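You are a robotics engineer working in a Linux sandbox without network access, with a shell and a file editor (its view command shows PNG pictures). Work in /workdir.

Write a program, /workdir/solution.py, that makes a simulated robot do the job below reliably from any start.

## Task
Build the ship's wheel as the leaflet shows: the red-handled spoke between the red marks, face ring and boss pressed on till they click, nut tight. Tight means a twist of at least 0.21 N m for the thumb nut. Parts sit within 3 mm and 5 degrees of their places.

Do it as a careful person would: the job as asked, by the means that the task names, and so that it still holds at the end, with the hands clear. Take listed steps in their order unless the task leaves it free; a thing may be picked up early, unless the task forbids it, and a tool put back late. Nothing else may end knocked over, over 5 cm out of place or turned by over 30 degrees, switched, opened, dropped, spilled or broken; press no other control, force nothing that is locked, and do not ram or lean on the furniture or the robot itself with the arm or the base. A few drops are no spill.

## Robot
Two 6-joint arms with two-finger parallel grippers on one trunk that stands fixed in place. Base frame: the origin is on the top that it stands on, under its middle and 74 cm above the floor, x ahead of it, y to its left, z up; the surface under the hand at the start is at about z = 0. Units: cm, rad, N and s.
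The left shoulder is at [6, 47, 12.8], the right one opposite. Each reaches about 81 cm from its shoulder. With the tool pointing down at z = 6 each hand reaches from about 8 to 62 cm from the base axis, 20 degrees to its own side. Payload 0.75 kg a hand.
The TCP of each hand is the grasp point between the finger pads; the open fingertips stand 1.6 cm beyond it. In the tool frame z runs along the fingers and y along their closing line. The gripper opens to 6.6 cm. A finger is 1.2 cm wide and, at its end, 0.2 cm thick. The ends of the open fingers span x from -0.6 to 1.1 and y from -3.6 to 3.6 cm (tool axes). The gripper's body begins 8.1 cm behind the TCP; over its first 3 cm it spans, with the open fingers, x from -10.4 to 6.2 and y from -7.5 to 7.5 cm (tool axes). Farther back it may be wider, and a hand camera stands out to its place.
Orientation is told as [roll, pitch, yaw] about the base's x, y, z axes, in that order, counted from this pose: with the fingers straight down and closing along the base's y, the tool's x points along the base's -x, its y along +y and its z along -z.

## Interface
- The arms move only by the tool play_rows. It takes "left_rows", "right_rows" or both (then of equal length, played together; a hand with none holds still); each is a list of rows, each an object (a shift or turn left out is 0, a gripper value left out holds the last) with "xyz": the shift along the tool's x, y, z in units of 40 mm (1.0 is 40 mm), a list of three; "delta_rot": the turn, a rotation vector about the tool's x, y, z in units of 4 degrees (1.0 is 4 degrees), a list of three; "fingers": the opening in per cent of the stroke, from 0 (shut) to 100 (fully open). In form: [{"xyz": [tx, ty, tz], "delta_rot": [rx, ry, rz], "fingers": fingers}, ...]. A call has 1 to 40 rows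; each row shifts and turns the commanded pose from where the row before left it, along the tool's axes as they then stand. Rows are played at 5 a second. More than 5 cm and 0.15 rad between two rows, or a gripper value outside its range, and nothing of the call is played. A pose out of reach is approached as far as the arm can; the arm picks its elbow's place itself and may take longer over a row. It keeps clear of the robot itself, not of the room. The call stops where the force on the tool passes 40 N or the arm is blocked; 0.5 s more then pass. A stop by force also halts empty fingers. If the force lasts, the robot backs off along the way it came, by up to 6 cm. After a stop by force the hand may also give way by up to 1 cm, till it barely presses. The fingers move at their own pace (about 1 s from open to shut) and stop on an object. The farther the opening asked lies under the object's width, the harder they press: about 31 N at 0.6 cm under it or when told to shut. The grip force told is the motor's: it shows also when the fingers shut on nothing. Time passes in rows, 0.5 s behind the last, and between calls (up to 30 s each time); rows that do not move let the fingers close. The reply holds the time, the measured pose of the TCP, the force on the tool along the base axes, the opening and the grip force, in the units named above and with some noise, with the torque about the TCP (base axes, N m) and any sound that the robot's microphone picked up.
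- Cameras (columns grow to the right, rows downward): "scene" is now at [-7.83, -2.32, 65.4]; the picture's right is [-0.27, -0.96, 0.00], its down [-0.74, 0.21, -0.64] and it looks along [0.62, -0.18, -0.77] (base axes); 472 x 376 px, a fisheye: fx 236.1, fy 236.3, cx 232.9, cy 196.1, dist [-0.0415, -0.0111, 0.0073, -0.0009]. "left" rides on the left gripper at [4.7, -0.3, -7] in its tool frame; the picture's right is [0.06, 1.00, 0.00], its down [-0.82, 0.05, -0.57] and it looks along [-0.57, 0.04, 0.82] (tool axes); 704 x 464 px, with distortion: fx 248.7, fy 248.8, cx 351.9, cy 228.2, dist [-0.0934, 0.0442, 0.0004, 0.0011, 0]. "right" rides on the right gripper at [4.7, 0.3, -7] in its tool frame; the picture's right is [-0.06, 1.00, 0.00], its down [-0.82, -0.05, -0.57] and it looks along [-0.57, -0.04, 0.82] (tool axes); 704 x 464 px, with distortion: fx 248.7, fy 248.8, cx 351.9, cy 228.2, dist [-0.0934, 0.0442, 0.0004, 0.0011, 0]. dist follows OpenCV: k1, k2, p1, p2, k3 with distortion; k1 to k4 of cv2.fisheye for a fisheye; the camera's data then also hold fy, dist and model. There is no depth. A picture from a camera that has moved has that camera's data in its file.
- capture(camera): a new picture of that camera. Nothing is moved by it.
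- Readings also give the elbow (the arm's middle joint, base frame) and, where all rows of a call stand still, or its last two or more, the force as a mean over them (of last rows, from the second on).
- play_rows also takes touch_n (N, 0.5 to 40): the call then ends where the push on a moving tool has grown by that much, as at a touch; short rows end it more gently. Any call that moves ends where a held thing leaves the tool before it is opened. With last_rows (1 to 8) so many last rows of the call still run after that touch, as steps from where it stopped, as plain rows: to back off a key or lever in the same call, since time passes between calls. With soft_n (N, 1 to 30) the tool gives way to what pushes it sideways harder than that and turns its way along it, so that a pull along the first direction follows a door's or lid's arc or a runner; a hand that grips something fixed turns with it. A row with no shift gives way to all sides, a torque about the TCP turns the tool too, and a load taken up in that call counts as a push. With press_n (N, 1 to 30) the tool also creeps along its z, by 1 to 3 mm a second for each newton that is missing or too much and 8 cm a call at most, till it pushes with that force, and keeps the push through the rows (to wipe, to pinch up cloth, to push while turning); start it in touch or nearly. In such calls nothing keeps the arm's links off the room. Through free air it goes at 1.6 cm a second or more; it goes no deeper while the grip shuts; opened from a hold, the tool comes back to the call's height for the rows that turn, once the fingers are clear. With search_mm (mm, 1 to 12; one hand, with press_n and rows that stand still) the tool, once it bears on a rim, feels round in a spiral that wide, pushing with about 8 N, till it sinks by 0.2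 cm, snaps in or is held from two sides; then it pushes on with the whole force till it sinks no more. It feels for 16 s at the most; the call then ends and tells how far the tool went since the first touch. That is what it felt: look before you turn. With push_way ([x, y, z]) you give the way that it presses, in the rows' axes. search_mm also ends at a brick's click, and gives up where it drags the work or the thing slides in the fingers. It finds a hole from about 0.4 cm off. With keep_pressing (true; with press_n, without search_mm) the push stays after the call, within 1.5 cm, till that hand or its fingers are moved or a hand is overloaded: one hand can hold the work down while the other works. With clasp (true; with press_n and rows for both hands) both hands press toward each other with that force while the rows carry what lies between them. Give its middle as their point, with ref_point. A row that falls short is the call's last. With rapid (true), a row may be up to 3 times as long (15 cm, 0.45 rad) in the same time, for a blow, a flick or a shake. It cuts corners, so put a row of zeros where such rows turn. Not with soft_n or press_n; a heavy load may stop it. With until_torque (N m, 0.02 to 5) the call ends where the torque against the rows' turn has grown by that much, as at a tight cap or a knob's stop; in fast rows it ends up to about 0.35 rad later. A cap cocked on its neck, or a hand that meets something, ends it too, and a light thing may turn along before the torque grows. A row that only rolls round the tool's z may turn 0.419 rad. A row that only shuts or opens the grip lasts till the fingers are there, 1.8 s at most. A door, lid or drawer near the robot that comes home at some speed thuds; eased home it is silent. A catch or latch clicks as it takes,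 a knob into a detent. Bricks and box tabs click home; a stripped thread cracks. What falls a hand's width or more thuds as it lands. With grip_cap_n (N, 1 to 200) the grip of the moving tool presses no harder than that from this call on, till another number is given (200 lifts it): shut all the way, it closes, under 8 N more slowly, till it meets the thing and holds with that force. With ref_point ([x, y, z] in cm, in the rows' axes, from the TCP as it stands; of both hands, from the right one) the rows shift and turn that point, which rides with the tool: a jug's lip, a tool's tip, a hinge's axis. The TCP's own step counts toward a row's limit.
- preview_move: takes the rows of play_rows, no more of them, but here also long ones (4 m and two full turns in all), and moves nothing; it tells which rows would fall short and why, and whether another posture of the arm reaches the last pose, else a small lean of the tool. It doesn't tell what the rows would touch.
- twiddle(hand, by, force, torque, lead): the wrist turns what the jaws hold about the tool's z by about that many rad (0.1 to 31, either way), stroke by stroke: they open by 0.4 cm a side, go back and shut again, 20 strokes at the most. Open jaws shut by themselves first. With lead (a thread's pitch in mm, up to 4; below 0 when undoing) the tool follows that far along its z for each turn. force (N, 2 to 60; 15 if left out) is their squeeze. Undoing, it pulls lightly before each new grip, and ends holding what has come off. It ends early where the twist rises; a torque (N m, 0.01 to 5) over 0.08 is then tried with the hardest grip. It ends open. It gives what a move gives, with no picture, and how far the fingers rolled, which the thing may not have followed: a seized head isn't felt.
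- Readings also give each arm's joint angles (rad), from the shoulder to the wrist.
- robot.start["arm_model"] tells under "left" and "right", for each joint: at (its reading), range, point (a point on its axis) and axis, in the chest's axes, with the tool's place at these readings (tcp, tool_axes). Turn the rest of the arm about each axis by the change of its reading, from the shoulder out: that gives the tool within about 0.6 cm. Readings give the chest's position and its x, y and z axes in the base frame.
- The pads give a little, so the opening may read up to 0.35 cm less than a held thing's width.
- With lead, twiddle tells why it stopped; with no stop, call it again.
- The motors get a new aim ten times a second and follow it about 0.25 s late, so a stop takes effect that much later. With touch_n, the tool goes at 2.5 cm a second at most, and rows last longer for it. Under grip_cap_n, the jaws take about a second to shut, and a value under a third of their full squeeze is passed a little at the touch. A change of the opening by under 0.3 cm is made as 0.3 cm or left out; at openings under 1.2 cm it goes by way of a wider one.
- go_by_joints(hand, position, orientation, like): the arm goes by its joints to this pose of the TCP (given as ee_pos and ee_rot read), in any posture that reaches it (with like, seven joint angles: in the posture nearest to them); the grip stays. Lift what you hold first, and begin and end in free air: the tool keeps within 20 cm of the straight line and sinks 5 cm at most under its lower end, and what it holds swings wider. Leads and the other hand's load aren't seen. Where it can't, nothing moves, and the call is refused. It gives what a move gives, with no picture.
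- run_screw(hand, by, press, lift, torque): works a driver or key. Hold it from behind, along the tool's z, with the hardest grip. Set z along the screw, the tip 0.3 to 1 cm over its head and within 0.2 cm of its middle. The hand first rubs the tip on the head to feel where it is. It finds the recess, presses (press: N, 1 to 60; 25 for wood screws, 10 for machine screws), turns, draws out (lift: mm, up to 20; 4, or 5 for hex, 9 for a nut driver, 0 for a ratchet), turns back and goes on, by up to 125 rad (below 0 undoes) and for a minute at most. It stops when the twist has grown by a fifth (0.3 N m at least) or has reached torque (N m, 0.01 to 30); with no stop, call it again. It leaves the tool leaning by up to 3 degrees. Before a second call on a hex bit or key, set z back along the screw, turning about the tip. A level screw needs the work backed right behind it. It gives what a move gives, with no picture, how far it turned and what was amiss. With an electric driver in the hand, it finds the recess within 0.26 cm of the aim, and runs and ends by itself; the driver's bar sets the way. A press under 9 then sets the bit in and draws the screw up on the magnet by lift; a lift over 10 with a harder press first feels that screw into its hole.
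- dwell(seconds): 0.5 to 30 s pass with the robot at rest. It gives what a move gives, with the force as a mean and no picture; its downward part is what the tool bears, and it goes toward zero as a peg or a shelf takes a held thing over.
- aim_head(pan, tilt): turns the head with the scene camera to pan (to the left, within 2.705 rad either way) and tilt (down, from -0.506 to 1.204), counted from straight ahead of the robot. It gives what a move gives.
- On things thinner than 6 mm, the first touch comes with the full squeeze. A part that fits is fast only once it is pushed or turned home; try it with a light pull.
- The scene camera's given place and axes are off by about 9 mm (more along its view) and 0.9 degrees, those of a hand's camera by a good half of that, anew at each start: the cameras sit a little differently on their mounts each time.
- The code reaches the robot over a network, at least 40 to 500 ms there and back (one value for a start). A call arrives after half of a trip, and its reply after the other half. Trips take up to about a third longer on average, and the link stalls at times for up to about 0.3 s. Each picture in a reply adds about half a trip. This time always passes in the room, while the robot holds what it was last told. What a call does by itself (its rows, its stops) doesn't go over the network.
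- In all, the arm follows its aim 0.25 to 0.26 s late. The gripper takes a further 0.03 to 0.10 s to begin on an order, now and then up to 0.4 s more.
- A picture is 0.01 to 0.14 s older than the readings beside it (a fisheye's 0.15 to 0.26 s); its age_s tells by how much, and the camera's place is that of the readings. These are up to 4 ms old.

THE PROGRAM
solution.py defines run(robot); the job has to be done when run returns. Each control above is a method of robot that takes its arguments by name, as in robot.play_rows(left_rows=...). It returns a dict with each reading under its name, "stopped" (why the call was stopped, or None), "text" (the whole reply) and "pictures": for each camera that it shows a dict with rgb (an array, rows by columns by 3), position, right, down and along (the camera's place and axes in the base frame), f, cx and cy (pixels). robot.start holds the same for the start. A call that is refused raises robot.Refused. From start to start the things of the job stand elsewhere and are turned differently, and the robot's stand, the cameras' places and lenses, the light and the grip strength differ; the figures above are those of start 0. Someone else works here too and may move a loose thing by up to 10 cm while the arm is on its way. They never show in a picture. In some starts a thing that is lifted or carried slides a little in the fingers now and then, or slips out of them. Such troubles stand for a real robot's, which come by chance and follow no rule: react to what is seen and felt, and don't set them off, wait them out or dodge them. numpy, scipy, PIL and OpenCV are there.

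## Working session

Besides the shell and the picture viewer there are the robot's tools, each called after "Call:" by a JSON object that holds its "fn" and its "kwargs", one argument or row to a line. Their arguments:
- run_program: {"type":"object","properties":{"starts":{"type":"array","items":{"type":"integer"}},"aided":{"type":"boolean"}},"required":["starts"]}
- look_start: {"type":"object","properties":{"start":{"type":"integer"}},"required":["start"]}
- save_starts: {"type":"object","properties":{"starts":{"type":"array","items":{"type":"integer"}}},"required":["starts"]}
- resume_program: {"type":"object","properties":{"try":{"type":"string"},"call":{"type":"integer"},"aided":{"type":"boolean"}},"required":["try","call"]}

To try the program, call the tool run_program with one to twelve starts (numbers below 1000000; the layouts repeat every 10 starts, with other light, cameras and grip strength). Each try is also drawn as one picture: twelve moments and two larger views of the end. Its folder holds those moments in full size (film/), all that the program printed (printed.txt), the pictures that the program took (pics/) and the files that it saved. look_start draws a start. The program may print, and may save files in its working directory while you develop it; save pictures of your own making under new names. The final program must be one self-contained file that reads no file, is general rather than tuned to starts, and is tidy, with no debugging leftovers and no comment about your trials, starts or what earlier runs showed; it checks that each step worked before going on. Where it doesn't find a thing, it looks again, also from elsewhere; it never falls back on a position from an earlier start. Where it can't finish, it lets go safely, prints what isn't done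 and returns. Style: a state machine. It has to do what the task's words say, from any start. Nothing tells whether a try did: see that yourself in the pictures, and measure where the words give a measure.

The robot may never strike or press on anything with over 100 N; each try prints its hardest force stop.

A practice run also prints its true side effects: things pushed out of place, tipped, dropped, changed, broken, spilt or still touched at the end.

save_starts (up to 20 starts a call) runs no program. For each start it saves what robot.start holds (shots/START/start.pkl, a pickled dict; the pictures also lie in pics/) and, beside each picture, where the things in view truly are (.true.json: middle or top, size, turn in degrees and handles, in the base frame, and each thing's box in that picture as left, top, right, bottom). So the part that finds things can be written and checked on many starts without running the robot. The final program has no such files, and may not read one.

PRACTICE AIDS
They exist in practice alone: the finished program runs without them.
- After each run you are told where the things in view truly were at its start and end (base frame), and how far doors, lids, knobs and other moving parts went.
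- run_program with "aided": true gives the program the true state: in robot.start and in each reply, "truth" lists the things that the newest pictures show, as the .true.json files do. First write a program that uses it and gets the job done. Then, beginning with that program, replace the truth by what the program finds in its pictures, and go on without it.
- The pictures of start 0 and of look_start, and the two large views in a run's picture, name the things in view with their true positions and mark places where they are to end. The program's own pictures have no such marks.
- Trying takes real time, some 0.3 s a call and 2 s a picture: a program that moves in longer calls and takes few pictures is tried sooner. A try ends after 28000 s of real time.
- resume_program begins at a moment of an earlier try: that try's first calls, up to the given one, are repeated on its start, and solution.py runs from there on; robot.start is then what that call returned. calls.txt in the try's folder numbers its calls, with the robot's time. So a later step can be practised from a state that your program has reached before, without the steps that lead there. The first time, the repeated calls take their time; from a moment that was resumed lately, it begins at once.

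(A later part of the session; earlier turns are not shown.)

View /workdir/runs/021_start20/film.png

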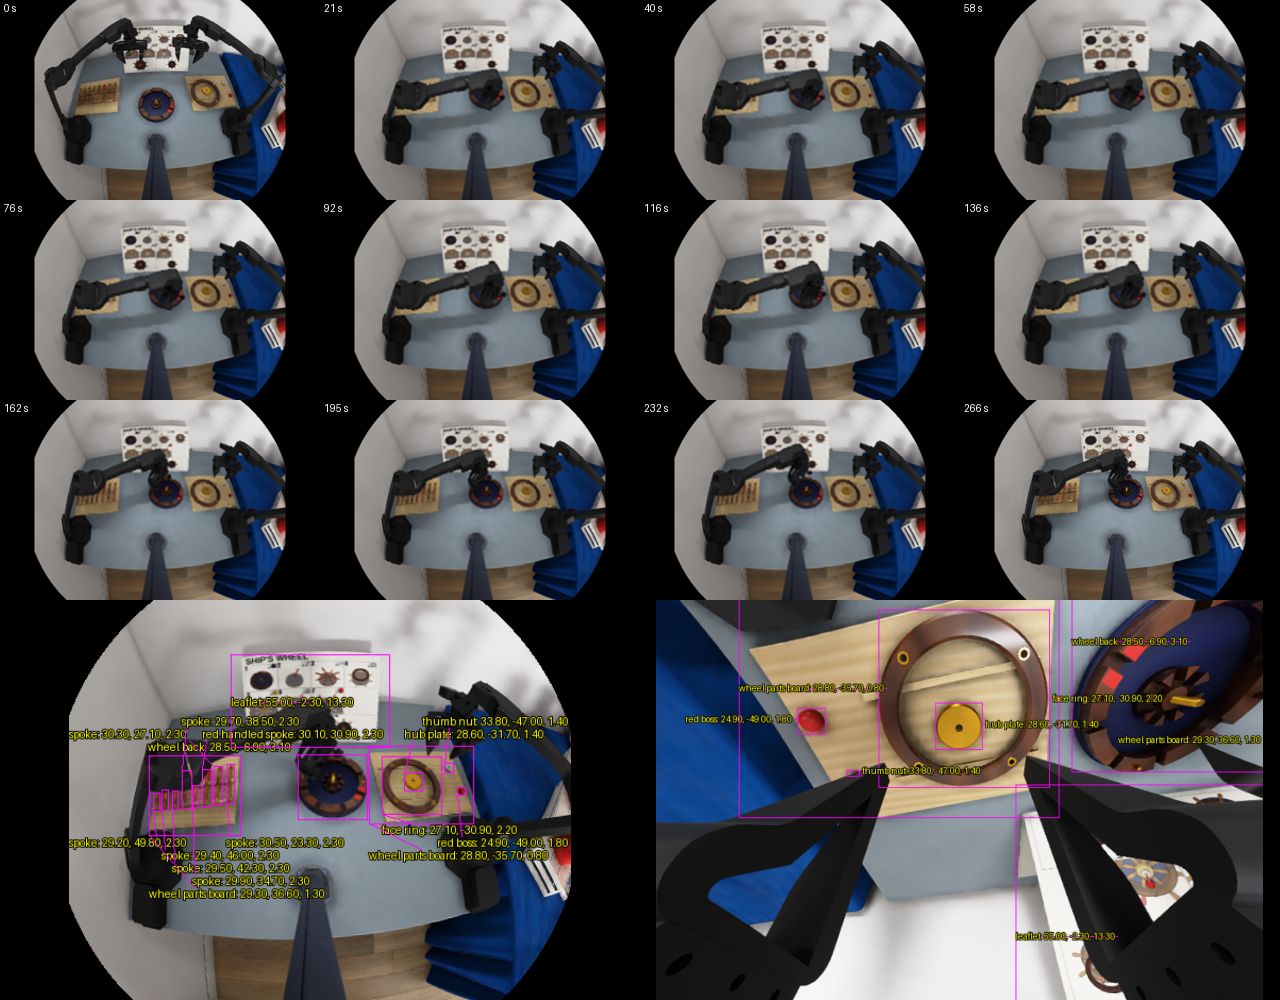

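```bash
cd /workdir && cat src/a_geometry.py && cat src/e_arm.py
```

```text
"""Builds the ship's wheel: spokes, face ring, hub plate, thumb nut and boss.

The parts are found by fitting models of their edges to the pictures. The same fits calibrate each
arm and its camera. A state machine takes the leaflet's steps in order and checks each of them.
Lengths are in cm, angles in rad; a pose is a 4 x 4 matrix, in the base frame unless named otherwise.
"""
from copy import copy
from dataclasses import dataclass
from functools import cached_property

import cv2
import numpy as np
from numpy.linalg import inv, norm
from scipy.optimize import least_squares
from scipy.spatial.transform import Rotation

PI = np.pi
UP = np.array([0.0, 0.0, 1.0])
DOWNWARD = np.diag([-1.0, 1.0, -1.0])


class Trouble(Exception):
    """A step did not go as planned."""


class PartLost(Trouble):
    """The part to be taken is not where it was thought to be."""


class WheelLost(Trouble):
    """The wheel is not where it was."""


# ---------------------------------------------------------------- geometry

def pose(position=(0, 0, 0), rotation=np.eye(3)):
    result = np.eye(4)
    result[:3, :3], result[:3, 3] = rotation, position
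    return result


def turn(vector):
    return cv2.Rodrigues(np.array(vector, float))[0]


def turn_z(angle):
    return turn([0, 0, angle])


def turn_vector(rotation):
    return Rotation.from_matrix(rotation).as_rotvec()


def nudge(six):
    return pose(six[:3], turn(six[3:6]))


def shifted(frame, shift):
    return pose(shift) @ frame


def lifted(frame, height):
    return shifted(frame, max(0, height - frame[2, 3]) * UP)


def difference(goal, now):
    """Shift and turn, along the base axes, that lead from one pose to another."""
    return np.r_[goal[:3, 3] - now[:3, 3], turn_vector(goal[:3, :3] @ now[:3, :3].T)]


def offset(place, frame):
    """Shift and turn of a frame from a place, along the place's axes."""
    away = inv(place) @ frame
    return np.r_[away[:3, 3], turn_vector(away[:3, :3])]


def carry(frame, points):
    return np.asarray(points) @ frame[:3, :3].T + frame[:3, 3]


def unit(vectors):
    return vectors / np.maximum(norm(vectors, axis=-1, keepdims=True), 1e-9)


def heading(angle):
    return np.array([np.cos(angle), np.sin(angle), 0.0])


def bearing(vector):
    return np.arctan2(vector[1], vector[0])


def wrap(angle, period=2 * PI):
    return (angle + period / 2) % period - period / 2


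def turn_between(start, end):
    axis = np.cross(start, end)
    return turn(unit(axis) * np.arctan2(norm(axis), np.dot(start, end)))


def level(position, yaw=0.0):
    return pose(position, turn_z(yaw))


def levelled(frame):
    return level(frame[:3, 3], bearing(frame[:, 0]))


def tilt(frame):
    return np.arccos(np.clip(frame[2, 2], -1, 1))


def tool_axes(yaw, pitch=0.0):
    """Fingers down, the camera looking along yaw; a positive pitch makes it look more steeply down."""
    return turn_z(yaw) @ turn([0, pitch, 0]) @ DOWNWARD


def slopes(function, at, step=1e-4):
    value = function(at)
    return value, np.array([(function(at + step * e) - value) / step for e in np.eye(len(at))]).T


# ---------------------------------------------------------------- the arms

STILL = [{}] * 3


class Chain:
    """The kinematics of one arm."""
    LIVE = [0, 1, 3, 4, 5, 6]

    def __init__(self, model, chest):
        self.at, self.limits = np.array(model["at"])[self.LIVE], np.array(model["range"])[self.LIVE]
        self.points = np.array(model["point"])[self.LIVE] + chest
        self.axes = unit(np.array(model["axis"])[self.LIVE])
        self.home = pose(model["tcp"] + chest, Rotation.from_matrix(np.array(model["tool_axes"]).T).as_matrix())

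    def unfold(self, joints):
        """The tool's pose, and a point and the axis of each joint."""
        frame, points, axes = np.eye(4), [], []
        for axis, point, change in zip(self.axes, self.points, joints - self.at):
            points.append(carry(frame, point))
            axes.append(frame[:3, :3] @ axis)
            rotation = turn(axis * change)
            frame = frame @ pose(point - rotation @ point, rotation)
        return frame @ self.home, np.array(points), np.array(axes)

    def forward(self, joints):
        return self.unfold(joints)[0]

    def jacobian(self, joints):
        tool, points, axes = self.unfold(joints)
        return np.c_[np.cross(axes, tool[:3, 3] - points), axes].T

    def inverse(self, goal, seed):
        """The joint angles next to seed that give a pose; None where it is out of reach."""
        joints = np.array(seed, float)
        for _ in range(40):
            step = np.linalg.lstsq(self.jacobian(joints), difference(goal, self.forward(joints)), rcond=None)[0]
            joints += step * min(1, 0.4 / (np.abs(step).max() + 1e-9))
            if np.abs(step).max() < 1e-4:
                return joints
        return None


def finger_outline(opening):
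    """The fingers' edges in the tool's frame, each running so that the finger lies on the side of its normal."""
    edges = []
    for side in (1, -1):
        y = opening / 2
        for start, end, count in (((0.811, y, 1.6), (-0.169, y, 1.6), 6), ((-0.169, y, 1.6), (-2.57, y + 0.666, -5), 24),
                                  ((1.433, y + 1.551, -1.5), (0.811, y + 0.197, 1.6), 20)):
            ends = np.array([start, end]) * [1, side, 1]
            edges.append(line_edge(*ends[::side], count))
    return np.vstack(edges)


class Arm:
    """One arm with its camera. Its goals and views are in true poses, as far as its calibration goes."""
    STROKE = 6.6
    STIFFNESS = np.array([390.0, 280.0, 400.0, 120.0, 160.0, 40.0])
    BODY = np.array([(-10.4, 0, -9), (6.2, 0, -8)] + [(x, y, -9) for x in (-3, 3) for y in (-7.5, 0, 7.5)])

    def __init__(self, robot, side):
        self.robot, self.side = robot, side
        self.sign = 1 if side == "left" else -1
        self.chain = Chain(robot.start["arm_model"][side], np.array(robot.start["chest position"]))
        sin, cos = np.sin(0.6127), np.cos(0.6127)
        self.given_mount = (pose(rotation=turn_z(-0.0602 * self.sign))
                            @ pose((4.75, 0, -7.027), [[0, -cos, -sin], [1, 0, 0], [0, -sin, cos]]))
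        self.mount = self.finger_mount = self.given_mount
        self.offsets = np.zeros(6)
        self.learnt, self.lesson, self.heard = np.zeros((2, 6)), None, ""
        self.take(robot.start)
        self.upright = self.joints.copy()
        self.rebase()

    @property
    def shoulder(self):
        return self.chain.points[1]

    @property
    def tool(self):
        return self.chain.forward(self.joints + self.offsets)

    def take(self, reply):
        self.reply = reply
        read = pose(reply[self.side + "_ee_pos"],
                    Rotation.from_euler("xyz", reply[self.side + "_ee_rot"]).as_matrix() @ DOWNWARD)
        angles = np.array(reply[self.side + "_joint angles"])[Chain.LIVE]
        solved = self.chain.inverse(read, angles)
        self.joints = solved if solved is not None and np.abs(solved - angles).max() < 0.01 else angles
        self.opening = reply[self.side + "_opening"]
        self.heard += str(reply.get("heard") or "")

    # Seeing

    def look(self):
        reply = self.robot.capture(camera=self.side)
        self.heard += str(reply.get("heard") or "")
        view = View(reply["pictures"][self.side])
        solved = self.chain.inverse(view.pose @ inv(self.given_mount), self.joints)
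        self.joints = self.joints if solved is None else solved
        view.joints, view.tool = self.joints, self.tool
        view.pose = view.tool @ self.mount
        for side in (1, -1):
            y = self.opening / 2
            corners = [(-2.57, y + 0.67, -5), (-0.17, y, 1.6), (0.81, y, 1.6), (0.81, y + 0.2, 1.6), (1.57, y + 1.86, -2.2),
                       (1.57, y + 5, -2.2), (1.57, y + 9, -2.2), (-2.57, y + 9, -5), (-2.57, y + 4, -5)]
            view.hide(view.project(carry(view.tool, np.array(corners) * [1, side, 1])))
        if DEBUG: DEBUG.view(self, view)  #DBG
        return view

    def calibrate_mount(self, views, openings):
        """Finds where the camera sits on the hand from the fingers' outline; gives the share of it that was found."""
        def placed(view, opening, change):
            view.pose = pose(self.given_mount[:3, 3] + change[:3], turn(change[3:]) @ self.given_mount[:3, :3])
            return view.place_edges(np.eye(4), finger_outline(opening))

        def contrast(change):
            pixels, normals = placed(views[0], openings[0], change)
            return (views[0].sample(pixels - 3 * normals, shade) - views[0].sample(pixels + 3 * normals, shade)).mean()

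        def misses(change):
            return np.concatenate([((placed(view, opening, change)[0] - targets) * normals).sum(1) * weights
                                   for view, opening, targets, normals, weights in matches])

        shade = cv2.GaussianBlur(np.clip(views[0].image.max(2), 50, 120), (0, 0), 2)
        steps = np.arange(-1.5, 1.51, 0.15)
        change = max((np.array([x, y, z, 0, 0, 0]) for x in steps for y in steps[3:-3] for z in steps[::2]), key=contrast)
        for reach in (6, 4, 3, 2):
            matches = []
            for view, opening in zip(views, openings):
                pixels, normals = placed(view, opening, change)
                targets, strength = view.find_edges(pixels, normals, reach, darker_ahead=True)
                matches.append((view, opening, targets, normals, np.sqrt(np.minimum(strength / 0.15, 1))))
            change = least_squares(lambda six: np.r_[misses(six), 0.3 * six / [0.5, 0.5, 0.5, 0.006, 0.006, 0.006]],
                                   change, loss="cauchy", f_scale=0.3 * reach).x
        share = np.mean(np.abs(misses(change)) < 0.7)
        self.mount = self.finger_mount = views[0].pose
        return share

    def calibrate_joints(self, sightings):
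        """Fits the joints' offsets to sightings (joint angles, pose in the camera) of the resting wheel.

        Gives the largest miss that is left, in cm.
        """
        top = pose(WheelShape.TOP * UP)

        def misses(values):
            wheel = level((values[12], values[13], 0), values[14]) @ top
            mount = self.finger_mount @ nudge(values[6:12])
            return np.array([difference(self.chain.forward(joints + values[:6]) @ mount @ seen @ top, wheel)
                             for joints, seen in sightings])

        first = self.chain.forward(sightings[0][0] + self.offsets) @ self.mount @ sightings[0][1]
        doubt = [0.015, 0.015, 0.015, 0.05, 0.05, 0.05, 0.05, 0.05, 0.1, 0.003, 0.003, 0.003]
        values = least_squares(lambda values: np.r_[(misses(values) / np.repeat([0.07, 0.004], 3)).ravel(),
                                                    values[:12] / doubt],
                               np.r_[self.offsets, np.zeros(6), first[:2, 3], bearing(first[:, 0])], loss="soft_l1").x
        worst = norm(misses(values)[:, :3], axis=1).max()
        if DEBUG: DEBUG.log("calibration", self.side, np.degrees(values[:6]), values[6:], misses(values).std(0))  #DBG
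        self.offsets, self.mount = values[:6], self.finger_mount @ nudge(values[6:12])
        return worst

    # Moving

    def solve(self, goal):
        """The joint readings for a true pose of the tool; None where the arm can't hold it well."""
        joints = self.chain.inverse(goal, self.upright)
        if joints is None:
            return None
        joints = wrap(joints - self.offsets)
        inside = np.all((joints > self.chain.limits[:, 0] + 0.1) & (joints < self.chain.limits[:, 1] - 0.1))
        return joints if inside and joints[2] > 0.55 and joints[4] > 0.15 else None

    def lead(self, joints, ways):
        """How far each motor's aim must lead its joint, against load and friction, to move it that way or hold it."""
        tool, points, _ = self.chain.unfold(joints)
        reach, forearm = norm((tool[:3, 3] - points[1])[:2]), norm((tool[:3, 3] - points[2])[:2])
        middle = np.array([0, -0.47 * reach, -0.25 * forearm, 0, 1, 0]) / 1000
        half = np.array([3, 0.41 * reach, 0.25 * forearm, 3, 2, 2.5]) / 1000
        return middle + ways * half + (self.learnt[0] * (1 - ways) + self.learnt[1] * (1 + ways)) / 2

    def learn(self):
        """Corrects the leads by what the last free move fell short."""
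        if self.lesson is not None:
            goal, ways = self.lesson
            short = np.clip(goal - self.joints, -0.01, 0.01)
            self.learnt += 0.8 * short * np.array([ways < 0, ways > 0])
            if DEBUG: DEBUG.lesson(self, goal, ways)  #DBG
        self.lesson = None

    def rows_to(self, aims, least=1):
        """Rows that lead the motors' aim through the given joint angles, at least so many for each."""
        rows = []
        for aim in map(self.chain.forward, aims):
            step = inv(self.aim) @ aim
            spin = turn_vector(step[:3, :3])
            count = max(least, int(max(norm(step[:3, 3]) / 4.8, norm(spin) / 0.145)) + 1)
            rows += [{"xyz": (turn(-spin * i / count) @ step[:3, 3] / count / 4).tolist(),
                      "delta_rot": (np.degrees(spin) / count / 4).tolist()} for i in range(count)]
            self.aim = aim
        return rows

    def rows_to_push(self, force, count):
        """Rows that bring the tool's push on what it rests on to that many newtons, straight down."""
        give = self.chain.jacobian(self.joints)[:3].T @ (-force * UP) / 100 / self.STIFFNESS
        self.lesson = None
        return self.rows_to([self.joints + self.lead(self.joints, np.clip(give / 0.01, -1, 1)) + give], count)

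    def rows_to_roll(self, angle, step):
        """Rows that only roll the wrist, by about that step each."""
        count = int(abs(angle) / step) + 1
        self.aim, self.lesson = self.aim @ pose(rotation=turn_z(angle)), None
        return [{"delta_rot": [0, 0, np.degrees(angle) / count / 4]}] * count

    def rebase(self):
        """After a stop or a move that the robot led, its aim is only roughly known."""
        self.aim = self.chain.forward(self.joints + self.lead(self.joints, np.zeros(6)))
        self.lesson, self.aim_known = None, False

    def restore_aim(self):
        """Sets the aim anew, in free air."""
        if not self.aim_known:
            try:
                self.take(self.robot.go_by_joints(
                    hand=self.side, position=self.aim[:3, 3].tolist(), like=self.reply[self.side + "_joint angles"],
                    orientation=Rotation.from_matrix(self.aim[:3, :3] @ DOWNWARD).as_euler("xyz").tolist()))
                self.lesson, self.aim_known = None, True
            except self.robot.Refused:
                pass

    def path_to(self, goals, step):
        """Joint readings along straight lines through the goals."""
        path = [self.joints]
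        for goal in goals:
            first, last = path[-1], self.solve(goal)
            if last is None:
                raise Trouble(f"the {self.side} hand can't reach {goal[:3, 3].round()}")
            start = self.chain.forward(first + self.offsets)[:3, 3]
            count = int(max(norm(goal[:3, 3] - start) / step, np.abs(last - first).max() / 0.12)) + 1
            for share in np.arange(1, count + 1) / count:
                between = first + share * (last - first) + self.offsets
                frame = pose(start + share * (goal[:3, 3] - start), self.chain.forward(between)[:3, :3])
                solved = self.chain.inverse(frame, between)
                path.append((between if solved is None else solved) - self.offsets)
        return path

    def move(self, *goals, step=2.5, free=True):
        """Moves through the goals; step is the way for one row. A free move expects no contact."""
        self.learn()
        path = self.path_to(goals, step)
        ways, at, aims = np.zeros(6), path[0], []
        for joints in path[1:]:
            moving = np.abs(joints - at) > 0.0004
            ways, at = np.where(moving, np.sign(joints - at), ways), np.where(moving, joints, at)
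            if not aims:
                aims.append(path[0] + self.lead(path[0], ways))
            aims.append(joints + self.lead(joints, ways))
        aims += [aims[-1]] * 2
        if free:
            aims.append(path[-1] + self.lead(path[-1], np.zeros(6)))
        play({self: self.rows_to(aims)})
        self.lesson = (path[-1], ways) if free else None

    def set_opening(self, opening):
        play({self: [{"fingers": 100 * opening / self.STROKE}] * 2})

    def push(self, force):
        play({self: self.rows_to_push(force, 4) + STILL})

    def ease(self):
        """Takes the push and the twist off what the tool touches."""
        play({self: self.rows_to_push(0, 2)})

    def rise(self, height):
        """Goes straight up to that height, or as far as the arm reaches."""
        now = self.tool
        for reached in np.arange(height, now[2, 3] + 1, -1.5):
            if self.solve(lifted(now, reached)) is not None:
                self.move(lifted(now, reached), step=1.2)
                return

    def travel(self, goal, height=11.0):
        """Goes to a pose by way of the given height. The hand needs room to turn, so it doesn't turn far out."""
        self.rise(height)
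        self.restore_aim()
        now, over = self.tool, lifted(goal, height)
        way = [over]
        if min(now[1, 3] * self.sign, over[1, 3] * self.sign) > 41 and norm(difference(over, now)[3:]) > 0.3:
            way[:0] = [shifted(end, (0, 40 * self.sign - end[1, 3], 0)) for end in (now, over)]
        self.move(*[frame for frame in way if self.solve(frame) is not None], goal)

    def settle(self, goal, tolerance=0.12):
        """Corrects what a move fell short, going by the readings."""
        for _ in range(3):
            if norm(difference(goal, self.tool)[:3]) > tolerance:
                self.move(goal)


def play(rows, **options):
    """Plays rows, given by arm. Tells whether the torque that was asked for ended them; any other stop is trouble."""
    for first in range(0, max(map(len, rows.values())), 40):
        reply = next(iter(rows)).robot.play_rows(
            **{arm.side + "_rows": rows[arm][first:first + 40] for arm in rows}, **options)
        stopped = reply["stopped"] or next((key for key in reply if "out of reach" in key), None)
        for arm in rows:
            arm.take(reply)
            if stopped:
                arm.rebase()
        if stopped and "until_torque" in options and "torque" in stopped:
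            return True
        if stopped:
            raise Trouble(f"a move was stopped: {stopped}")
    return False
```

```bash
cd /workdir && sed -n 1,330p src/f_job.py
```

```text
# ---------------------------------------------------------------- the job

@dataclass(eq=False)
class Step:
    """One part and its place on the wheel, with how it is handled."""
    part: Part
    place: np.ndarray
    turns: np.ndarray       # turns about its z that leave the place the same
    grasps: list            # (pose of the tool on the part, cost), each also for the turns
    width: float            # the opening at which it is held
    gape: float             # the opening around it
    hover: float            # the height over its place at which it is lined up
    rest: float             # the height over its place at which it rests before it is fastened
    play: tuple             # how far it shifts and turns in the fingers as a rule, along its own axes
    side: int               # the side on which it is looked for first
    setbacks: int = 0


def grasp_at(point, yaw, pitch=0.0):
    """The tool's pose with the low end of its fingertips on either side of a point."""
    axes = tool_axes(yaw, pitch)
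    return pose(point - axes @ (max(0, -1.3 * pitch), 0, 1.6), axes)


def leaflet_steps():
    clock = np.arange(12) * PI / 6
    spoke_grasps = [(grasp_at(-0.65 * UP, yaw, pitch), abs(pitch) + 0.05 * yaw)
                    for yaw in (0, PI) for pitch in (0, 0.15, -0.15, 0.3, -0.3, 0.45, -0.45)]
    ring_grasps = [(grasp_at(EYELETS[0] * [1, 1, 0] + 0.05 * UP, yaw), 0) for yaw in (PI / 2, -PI / 2)]
    disc_grasps, boss_grasps = ([(grasp_at(height * UP, 0, pitch), 2 * abs(pitch)) for pitch in (0, 0.2, -0.2, 0.4, -0.4)]
                                for height in (0.17, 0.4))
    spoke_play, disc_play = (0.3, 0.1, 0.05, 0.001, 0.05, 0.02), (0.15, 0.1, 0.1, 0.02, 0.03, 0.001)
    boss_play = (0.15, 0.03, 0.02, 0.001, 0.001, 0.001)
    spokes = [Step(SPOKE if k else RED_SPOKE, level(5.31 * heading(k * PI / 4) + 2.63 * UP, k * PI / 4), clock[:1],
                   spoke_grasps, 1.25, 3.2, 1.6, 0, spoke_play, 1) for k in range(8)]
    return spokes + [
        Step(RING, level(3.25 * UP, PI / 8), clock[::3], ring_grasps, 2.0, 4.4, 1.4, 0.25, Ring.DOUBT, -1),
        Step(PLATE, pose(3.28 * UP), clock, disc_grasps, 5.35, 6.6, 3.3, 0, disc_play, -1),
        Step(NUT, pose(4.27 * UP), clock, disc_grasps, 2.8, 4.8, 2.35, 0.75, disc_play, -1),
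        Step(BOSS, pose(5.38 * UP), clock, boss_grasps, 2.45, 4.4, 1.25, 0.2, boss_play, -1)]


def reachable(arm, goal):
    """The joint readings for a pose that the arm reaches with its hand clear of the trunk and the table, or None."""
    body = carry(goal, Arm.BODY)
    clear = norm(body[:, :2], axis=1).min() > 7 and norm((body - arm.shoulder)[:, :2], axis=1).min() > 8
    return arm.solve(goal) if clear and body[:, 2].min() > 6.5 else None


def strain(arm, goal):
    """How awkward a pose and the way down to it are; infinite where they can't be had."""
    low, high = reachable(arm, goal), reachable(arm, shifted(goal, 4.5 * UP))
    if low is None or high is None:
        return np.inf
    body = carry(goal, Arm.BODY)
    cramped = max(0, 13.5 - norm((body - arm.shoulder)[:, :2], axis=1).min())
    far_out = max(0, body[:, 0].max() - 46) + max(0, np.abs(body[:, 1]).max() - 57)
    return 2 * max(0, 0.85 - high[2]) + 0.03 * abs(low[5]) + 0.3 * cramped + 0.05 * far_out


def viewpoint(arm, target, distance, yaw, slant=0.34):
    """A pose in which the hand's camera sees a target, at that slant from the fingers' direction; or None."""
    away = unit((target - arm.shoulder) * [1, 1, 0])
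    for lean in (0, 0.15, -0.15, 0.3, -0.3, 0.45, 0.6):
        axes = turn(np.cross(away, UP) * lean) @ tool_axes(yaw, slant - 0.09)
        goal = pose(target - axes @ (distance * turn([0, -slant, 0]) @ UP + arm.mount[:3, 3]), axes)
        body = carry(goal, Arm.BODY)
        if (reachable(arm, goal) is not None and body[:, 0].max() < 54
                and norm((body - arm.shoulder)[:, :2], axis=1).min() > 12):
            return goal
    return None


def park(arm):
    if arm.tool[1, 3] * arm.sign < 28 or arm.tool[2, 3] < 16:
        arm.travel(pose((26, 33 * arm.sign, 20), tool_axes(0)), 16)


class Job:
    """The state machine. Each state is a method that returns the next one; trouble in any of them leads to recover."""
    PATIENCE = 12
    LOOKOUTS = np.array([(x, y, 2.0) for x in (33, 43, 22) for y in (36, -36, 12, -12)])
    TIGHT, WRIST_FRICTION, SWING = 0.21, 0.08, 2.2

    def __init__(self, robot):
        self.robot = robot
        self.arms = Arm(robot, "right"), Arm(robot, "left")
        self.arm, self.uncalibrated = self.arms[0], list(self.arms)
        self.steps, self.done = leaflet_steps(), []
        self.wheel_at, self.trouble = {}, None
        self.take_up_step()

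    def take_up_step(self):
        self.wheel = Wheel([(step.part.shape, step.place) for step in self.done])
        self.hint = self.lying = self.grasp = self.picked_at = self.held = self.place = None
        self.tried, self.plans, self.goes, self.twist = [], 0, 0, 0
        self.handled = self.pressed = False
        for arm in self.arms:
            arm.heard = ""

    @property
    def step(self):
        return self.steps[0]

    @property
    def part(self):
        return self.step.part

    @property
    def other(self):
        return self.arms[self.arm is self.arms[0]]

    @property
    def fast(self):
        """Whether the part has clicked home or has been tightened."""
        clicked = any(sound in arm.heard for arm in self.arms for sound in ("snap", "click"))
        return self.twist > self.TIGHT or (clicked and self.part in (RING, BOSS))

    @property
    def holding(self):
        return self.held is not None and 0.55 * self.step.width < self.arm.opening < self.step.width + 0.5

    def run(self):
        state = self.find_wheel
        while state:
            if DEBUG: DEBUG.state(self, state)  #DBG
            try:
                state = state()
            except (Trouble, self.robot.Refused) as trouble:
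                print(f"Setback with the {self.part.name}: {trouble}.")
                if DEBUG: DEBUG.trouble(self, trouble)  #DBG
                self.trouble = trouble
                self.step.setbacks += 1
                state = self.recover if self.step.setbacks < self.PATIENCE else self.give_up

    def use(self, arm):
        self.arm = arm
        park(self.other)

    # The wheel

    def find_wheel(self):
        picture = self.robot.start["pictures"]["scene"]
        if self.trouble:
            for arm in self.arms:
                park(arm)
            self.robot.aim_head(pan=(0, 0.35, -0.35)[self.step.setbacks % 3], tilt=0.95)
            picture = self.robot.capture(camera="scene")["pictures"]["scene"]
        middle = self.wheel.sweep(View(picture), (28, 0), 30, 0, 1)[0]
        if self.wheel_at:
            shift = (middle - self.wheel_at[self.arm])[:3, 3] * [1, 1, 0]
            self.wheel_at = {arm: shifted(at, shift) for arm, at in self.wheel_at.items()}
        else:
            self.wheel_at = dict.fromkeys(self.arms, middle)
        return self.calibrate if self.uncalibrated else self.survey

    def calibrate(self):
        """Calibrates one arm: its camera by its fingers, then its joints by the wheel as seen from several sides."""
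        arm = self.uncalibrated[0]
        self.use(arm)
        park(arm)
        views, openings = [], []
        for opening in (2.5, Arm.STROKE):
            arm.set_opening(opening)
            views.insert(0, arm.look())
            openings.insert(0, arm.opening)
        if arm.calibrate_mount(views, openings) < 0.6:
            arm.travel(pose((30, (10 + 3 * self.step.setbacks) * arm.sign, 20), tool_axes(0)), 16)
            raise Trouble("the fingers can't be made out")
        sightings, yaw_seen, worst = [], None, 0
        for yaw, distance in ((0, 26), (-1.5, 20), (-2.4, 16), (0.1, 14), (1.2, 18)):
            middle = self.wheel_at[arm][:3, 3]
            goal = viewpoint(arm, middle + 3 * UP, distance, yaw * arm.sign)
            if goal is not None:
                arm.travel(goal, 14)
                view = arm.look()
                fit = self.wheel.find(view, middle, yaw_seen)
                if fit.good():
                    sightings.append((view.joints, inv(view.pose) @ fit.pose))
                    worst = arm.calibrate_joints(sightings)
                    self.wheel_at[arm] = arm.tool @ arm.mount @ sightings[-1][1]
                    yaw_seen = bearing(self.wheel_at[arm][:, 0])
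                if DEBUG: DEBUG.log("sighting", arm.side, fit.quality, worst, self.wheel_at[arm][:3, 3])  #DBG
        if len(sightings) < 3 or worst > 0.4:
            arm.offsets, arm.mount = np.zeros(6), arm.finger_mount
            raise WheelLost("the sightings of the wheel don't agree")
        self.uncalibrated.pop(0)
        return self.calibrate if self.uncalibrated else self.find_part

    def sight_wheel(self, arm, view):
        """Brings the wheel's pose up to date from a view. Each arm keeps it in the frame of its own calibration."""
        before = self.wheel_at[arm]
        fit = self.wheel.follow(view, before)
        if not fit.good(0.6, 80):
            fit = max(fit, self.wheel.find(view, before[:3, 3], bearing(before[:, 0])), key=Fit.merit)
        if DEBUG: DEBUG.log("wheel", fit.quality, fit.count, DEBUG.mm(offset(before, fit.pose)), DEBUG.brief(self.wheel))  #DBG
        if not fit.good(0.5, 80) or tilt(fit.pose) > 0.1:
            raise WheelLost("the wheel is not where it was")
        change = inv(before) @ fit.pose
        self.wheel_at = {one: at @ level(change[:3, 3] * [1, 1, 0], bearing(change[:, 0]))
                         for one, at in self.wheel_at.items()}
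        self.wheel_at[arm] = fit.pose

    def seen_in_place(self, step, arm, view):
        """Whether a view shows a part in its place or, as long as it isn't fastened, resting just over it."""
        place = self.wheel_at[arm] @ step.place
        rest = step.rest if step is self.step and not self.fast else 0
        fit = step.part.fit(view, [shifted(place, share * rest * UP) for share in (1, 0.5, 0)], 4)
        miss = offset(place, fit.pose)
        if DEBUG: DEBUG.log("in place?", step.part.name, fit.quality, fit.count, DEBUG.mm(miss), DEBUG.brief(step.part, step))  #DBG
        return (step.part.confirms(view, fit) and norm(miss[:2]) < 0.25 and -0.7 < miss[2] < rest + 0.35
                and norm(miss[3:]) < (0.03 if step.part is RING else 0.06))

    def survey(self):
        """Looks the wheel over. Spokes that have left their slots are taken up again."""
        arm = self.arm
        self.use(arm)
        arm.set_opening(Arm.STROKE)
        unseen, placed = [] if len(self.done) > 8 or self.fast else list(self.done), self.fast
        for yaw, distance in ((0, 22), (-1.6, 20), (1.2, 20), (-2.6, 20)):
            goal = viewpoint(arm, self.wheel_at[arm][:3, 3] + 3 * UP, distance, yaw * arm.sign)
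            if goal is not None:
                arm.travel(goal, 14)
                view = arm.look()
                self.sight_wheel(arm, view)
                unseen = [step for step in unseen if not self.seen_in_place(step, arm, view)]
                placed = placed or (self.handled and self.seen_in_place(self.step, arm, view))
                if not unseen and (placed or yaw or not self.handled):
                    break
        if unseen:
            self.done = [step for step in self.done if step not in unseen]
            self.steps = unseen + self.steps
            self.take_up_step()
            self.hint, self.handled = (self.wheel_at[arm] @ self.step.place)[:3, 3], True
            raise Trouble("it has left its slot")
        return self.fasten if placed else self.find_part

    # Taking a part

    def find_part(self):
        start = self.LOOKOUTS[int(self.step.side < 0)] if self.hint is None else self.hint
        lookouts = sorted(self.LOOKOUTS, key=lambda target: norm(target - start))
        for target in lookouts if self.hint is None else [np.clip(start, (18, -44, 2), (46, 44, 2))] + lookouts:
            arm = self.arms[int(target[1] + 8 * self.step.side > 0)]
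            goal = viewpoint(arm, target, 30, 0, 0.2)
            if goal is None:
                continue
            self.use(arm)
            arm.set_opening(Arm.STROKE)
            arm.travel(goal)
            fits = self.part.find_all(arm.look(), target, 20, self.to_be_had)
            if DEBUG: DEBUG.log("found", [(round(float(f.quality), 2), f.pose[:3, 3].round(1).tolist()) for f in fits[:6]])  #DBG
            if fits:
                self.note_lying(max(fits, key=lambda fit: fit.merit() / (1 + len(self.tries_at(fit.pose)))).pose)
                self.plans = 0
                return self.plan_grasp
        raise Trouble("it can't be found")

    def tries_at(self, frame):
        """The tool's axes in the tries that have failed with the part lying there."""
        return [axes for spot, axes in self.tried if norm((spot - frame[:3, 3])[:2]) < 2]

    def to_be_had(self, frame):
        """Whether a part that was seen lies on the table and is none of those in the wheel."""
        built_in = any(self.part.overlap(self.wheel_at[self.arm] @ step.place, frame)
                       for step in self.done if step.part.shape is self.part.shape)
        return frame[0, 3] < 52 and abs(frame[1, 3]) < 62 and not built_in

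    def note_lying(self, frame):
        self.lying = frame if tilt(frame) > 0.06 else levelled(frame)
        self.hint = frame[:3, 3]

    def best_place(self, arm, grasp, start, known):
        """The cost and the turn of the place to which a grasp brings the part best; known keeps strains for reuse."""
        options = []
        for angle in self.step.turns:
            place = self.step.place @ level((0, 0, 0), angle)
            there = self.wheel_at[arm] @ place @ grasp
            key = (there.round(2) + 0.0).tobytes()
            if key not in known:
                known[key] = strain(arm, there) - 0.1 * (self.part is RING) * there[1, 3] * arm.sign
            options.append((known[key] + 0.03 * abs(wrap(bearing(there[:, 0]) - bearing(start[:, 0]))), place))
        return min(options, key=lambda option: option[0])

    def plan_grasp(self):
        """Chooses the arm and the grasp that serve both for taking and for placing; one that has failed costs more."""
        for arm in (self.arm, self.other):
            lying, known = self.wheel_at[arm] @ inv(self.wheel_at[self.arm]) @ self.lying, {}
            options = []
            for turned in (lying @ level((0, 0, 0), angle) for angle in self.step.turns):
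                for grasp, cost in self.step.grasps:
                    start = turned @ grasp
                    cost += strain(arm, start) + 4 * abs(start[2, 1])
                    cost += 0.7 * sum(norm(axes - start[:3, :3]) < 0.8 for axes in self.tries_at(lying))
                    if np.isfinite(cost):
                        options.append((cost + self.best_place(arm, grasp, start, known)[0], turned, grasp))
            cost, turned, grasp = min(options, key=lambda option: option[0], default=(np.inf, None, None))
            if np.isfinite(cost):
                self.use(arm)
                self.lying, self.grasp, self.plans = turned, grasp, self.plans + 1
                if DEBUG: DEBUG.log("grasp", arm.side, cost, (turned @ grasp)[:3, 2], tilt(lying))  #DBG
                return self.approach
        self.tried.append((self.lying[:3, 3], np.eye(3)))
        raise PartLost("it is out of reach")

    def note_try(self):
        self.tried.append((self.lying[:3, 3], (self.lying @ self.grasp)[:3, :3]))

    def sight_lying(self):
        """Brings the pose of the part to be taken up to date; tells whether the grasp as planned still suits it."""
        view, part, before = self.arm.look(), self.part, self.lying
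        if part is RING and norm(view.eye - before[:3, 3]) < 19:
            fit = fit_outline(view, RING_SHAPE, before, (0.2, 0.2, 0.1, 0.002, 0.002, 0.005), (3, 2, 2))
        else:
            fit = part.locate(view, before, 24)
        if DEBUG: DEBUG.log("lying", fit.quality, fit.count, fit.pose[:3, 3], DEBUG.mm(offset(self.lying, fit.pose)))  #DBG
        fits = [fit] if part.confirms(view, fit) and self.to_be_had(fit.pose) else []
        if not fits or not fit.good(0.7):
            fits += part.find_all(view, before[:3, 3], 12, self.to_be_had)
            if DEBUG: DEBUG.log("  about", [(round(float(f.quality), 2), f.pose[:3, 3].round(1).tolist()) for f in fits[:6]])  #DBG
        if not fits or self.plans > 4:
            self.note_try()
            raise PartLost("it is not where it was")
        self.note_lying(max(fits, key=lambda one: one.merit() * (1.05 if one is fit else 1)).pose)
        change = offset(before, self.lying)
        return norm(change[:3]) < 3 and norm(change[3:]) < 0.12

    def over_grasp(self):
```

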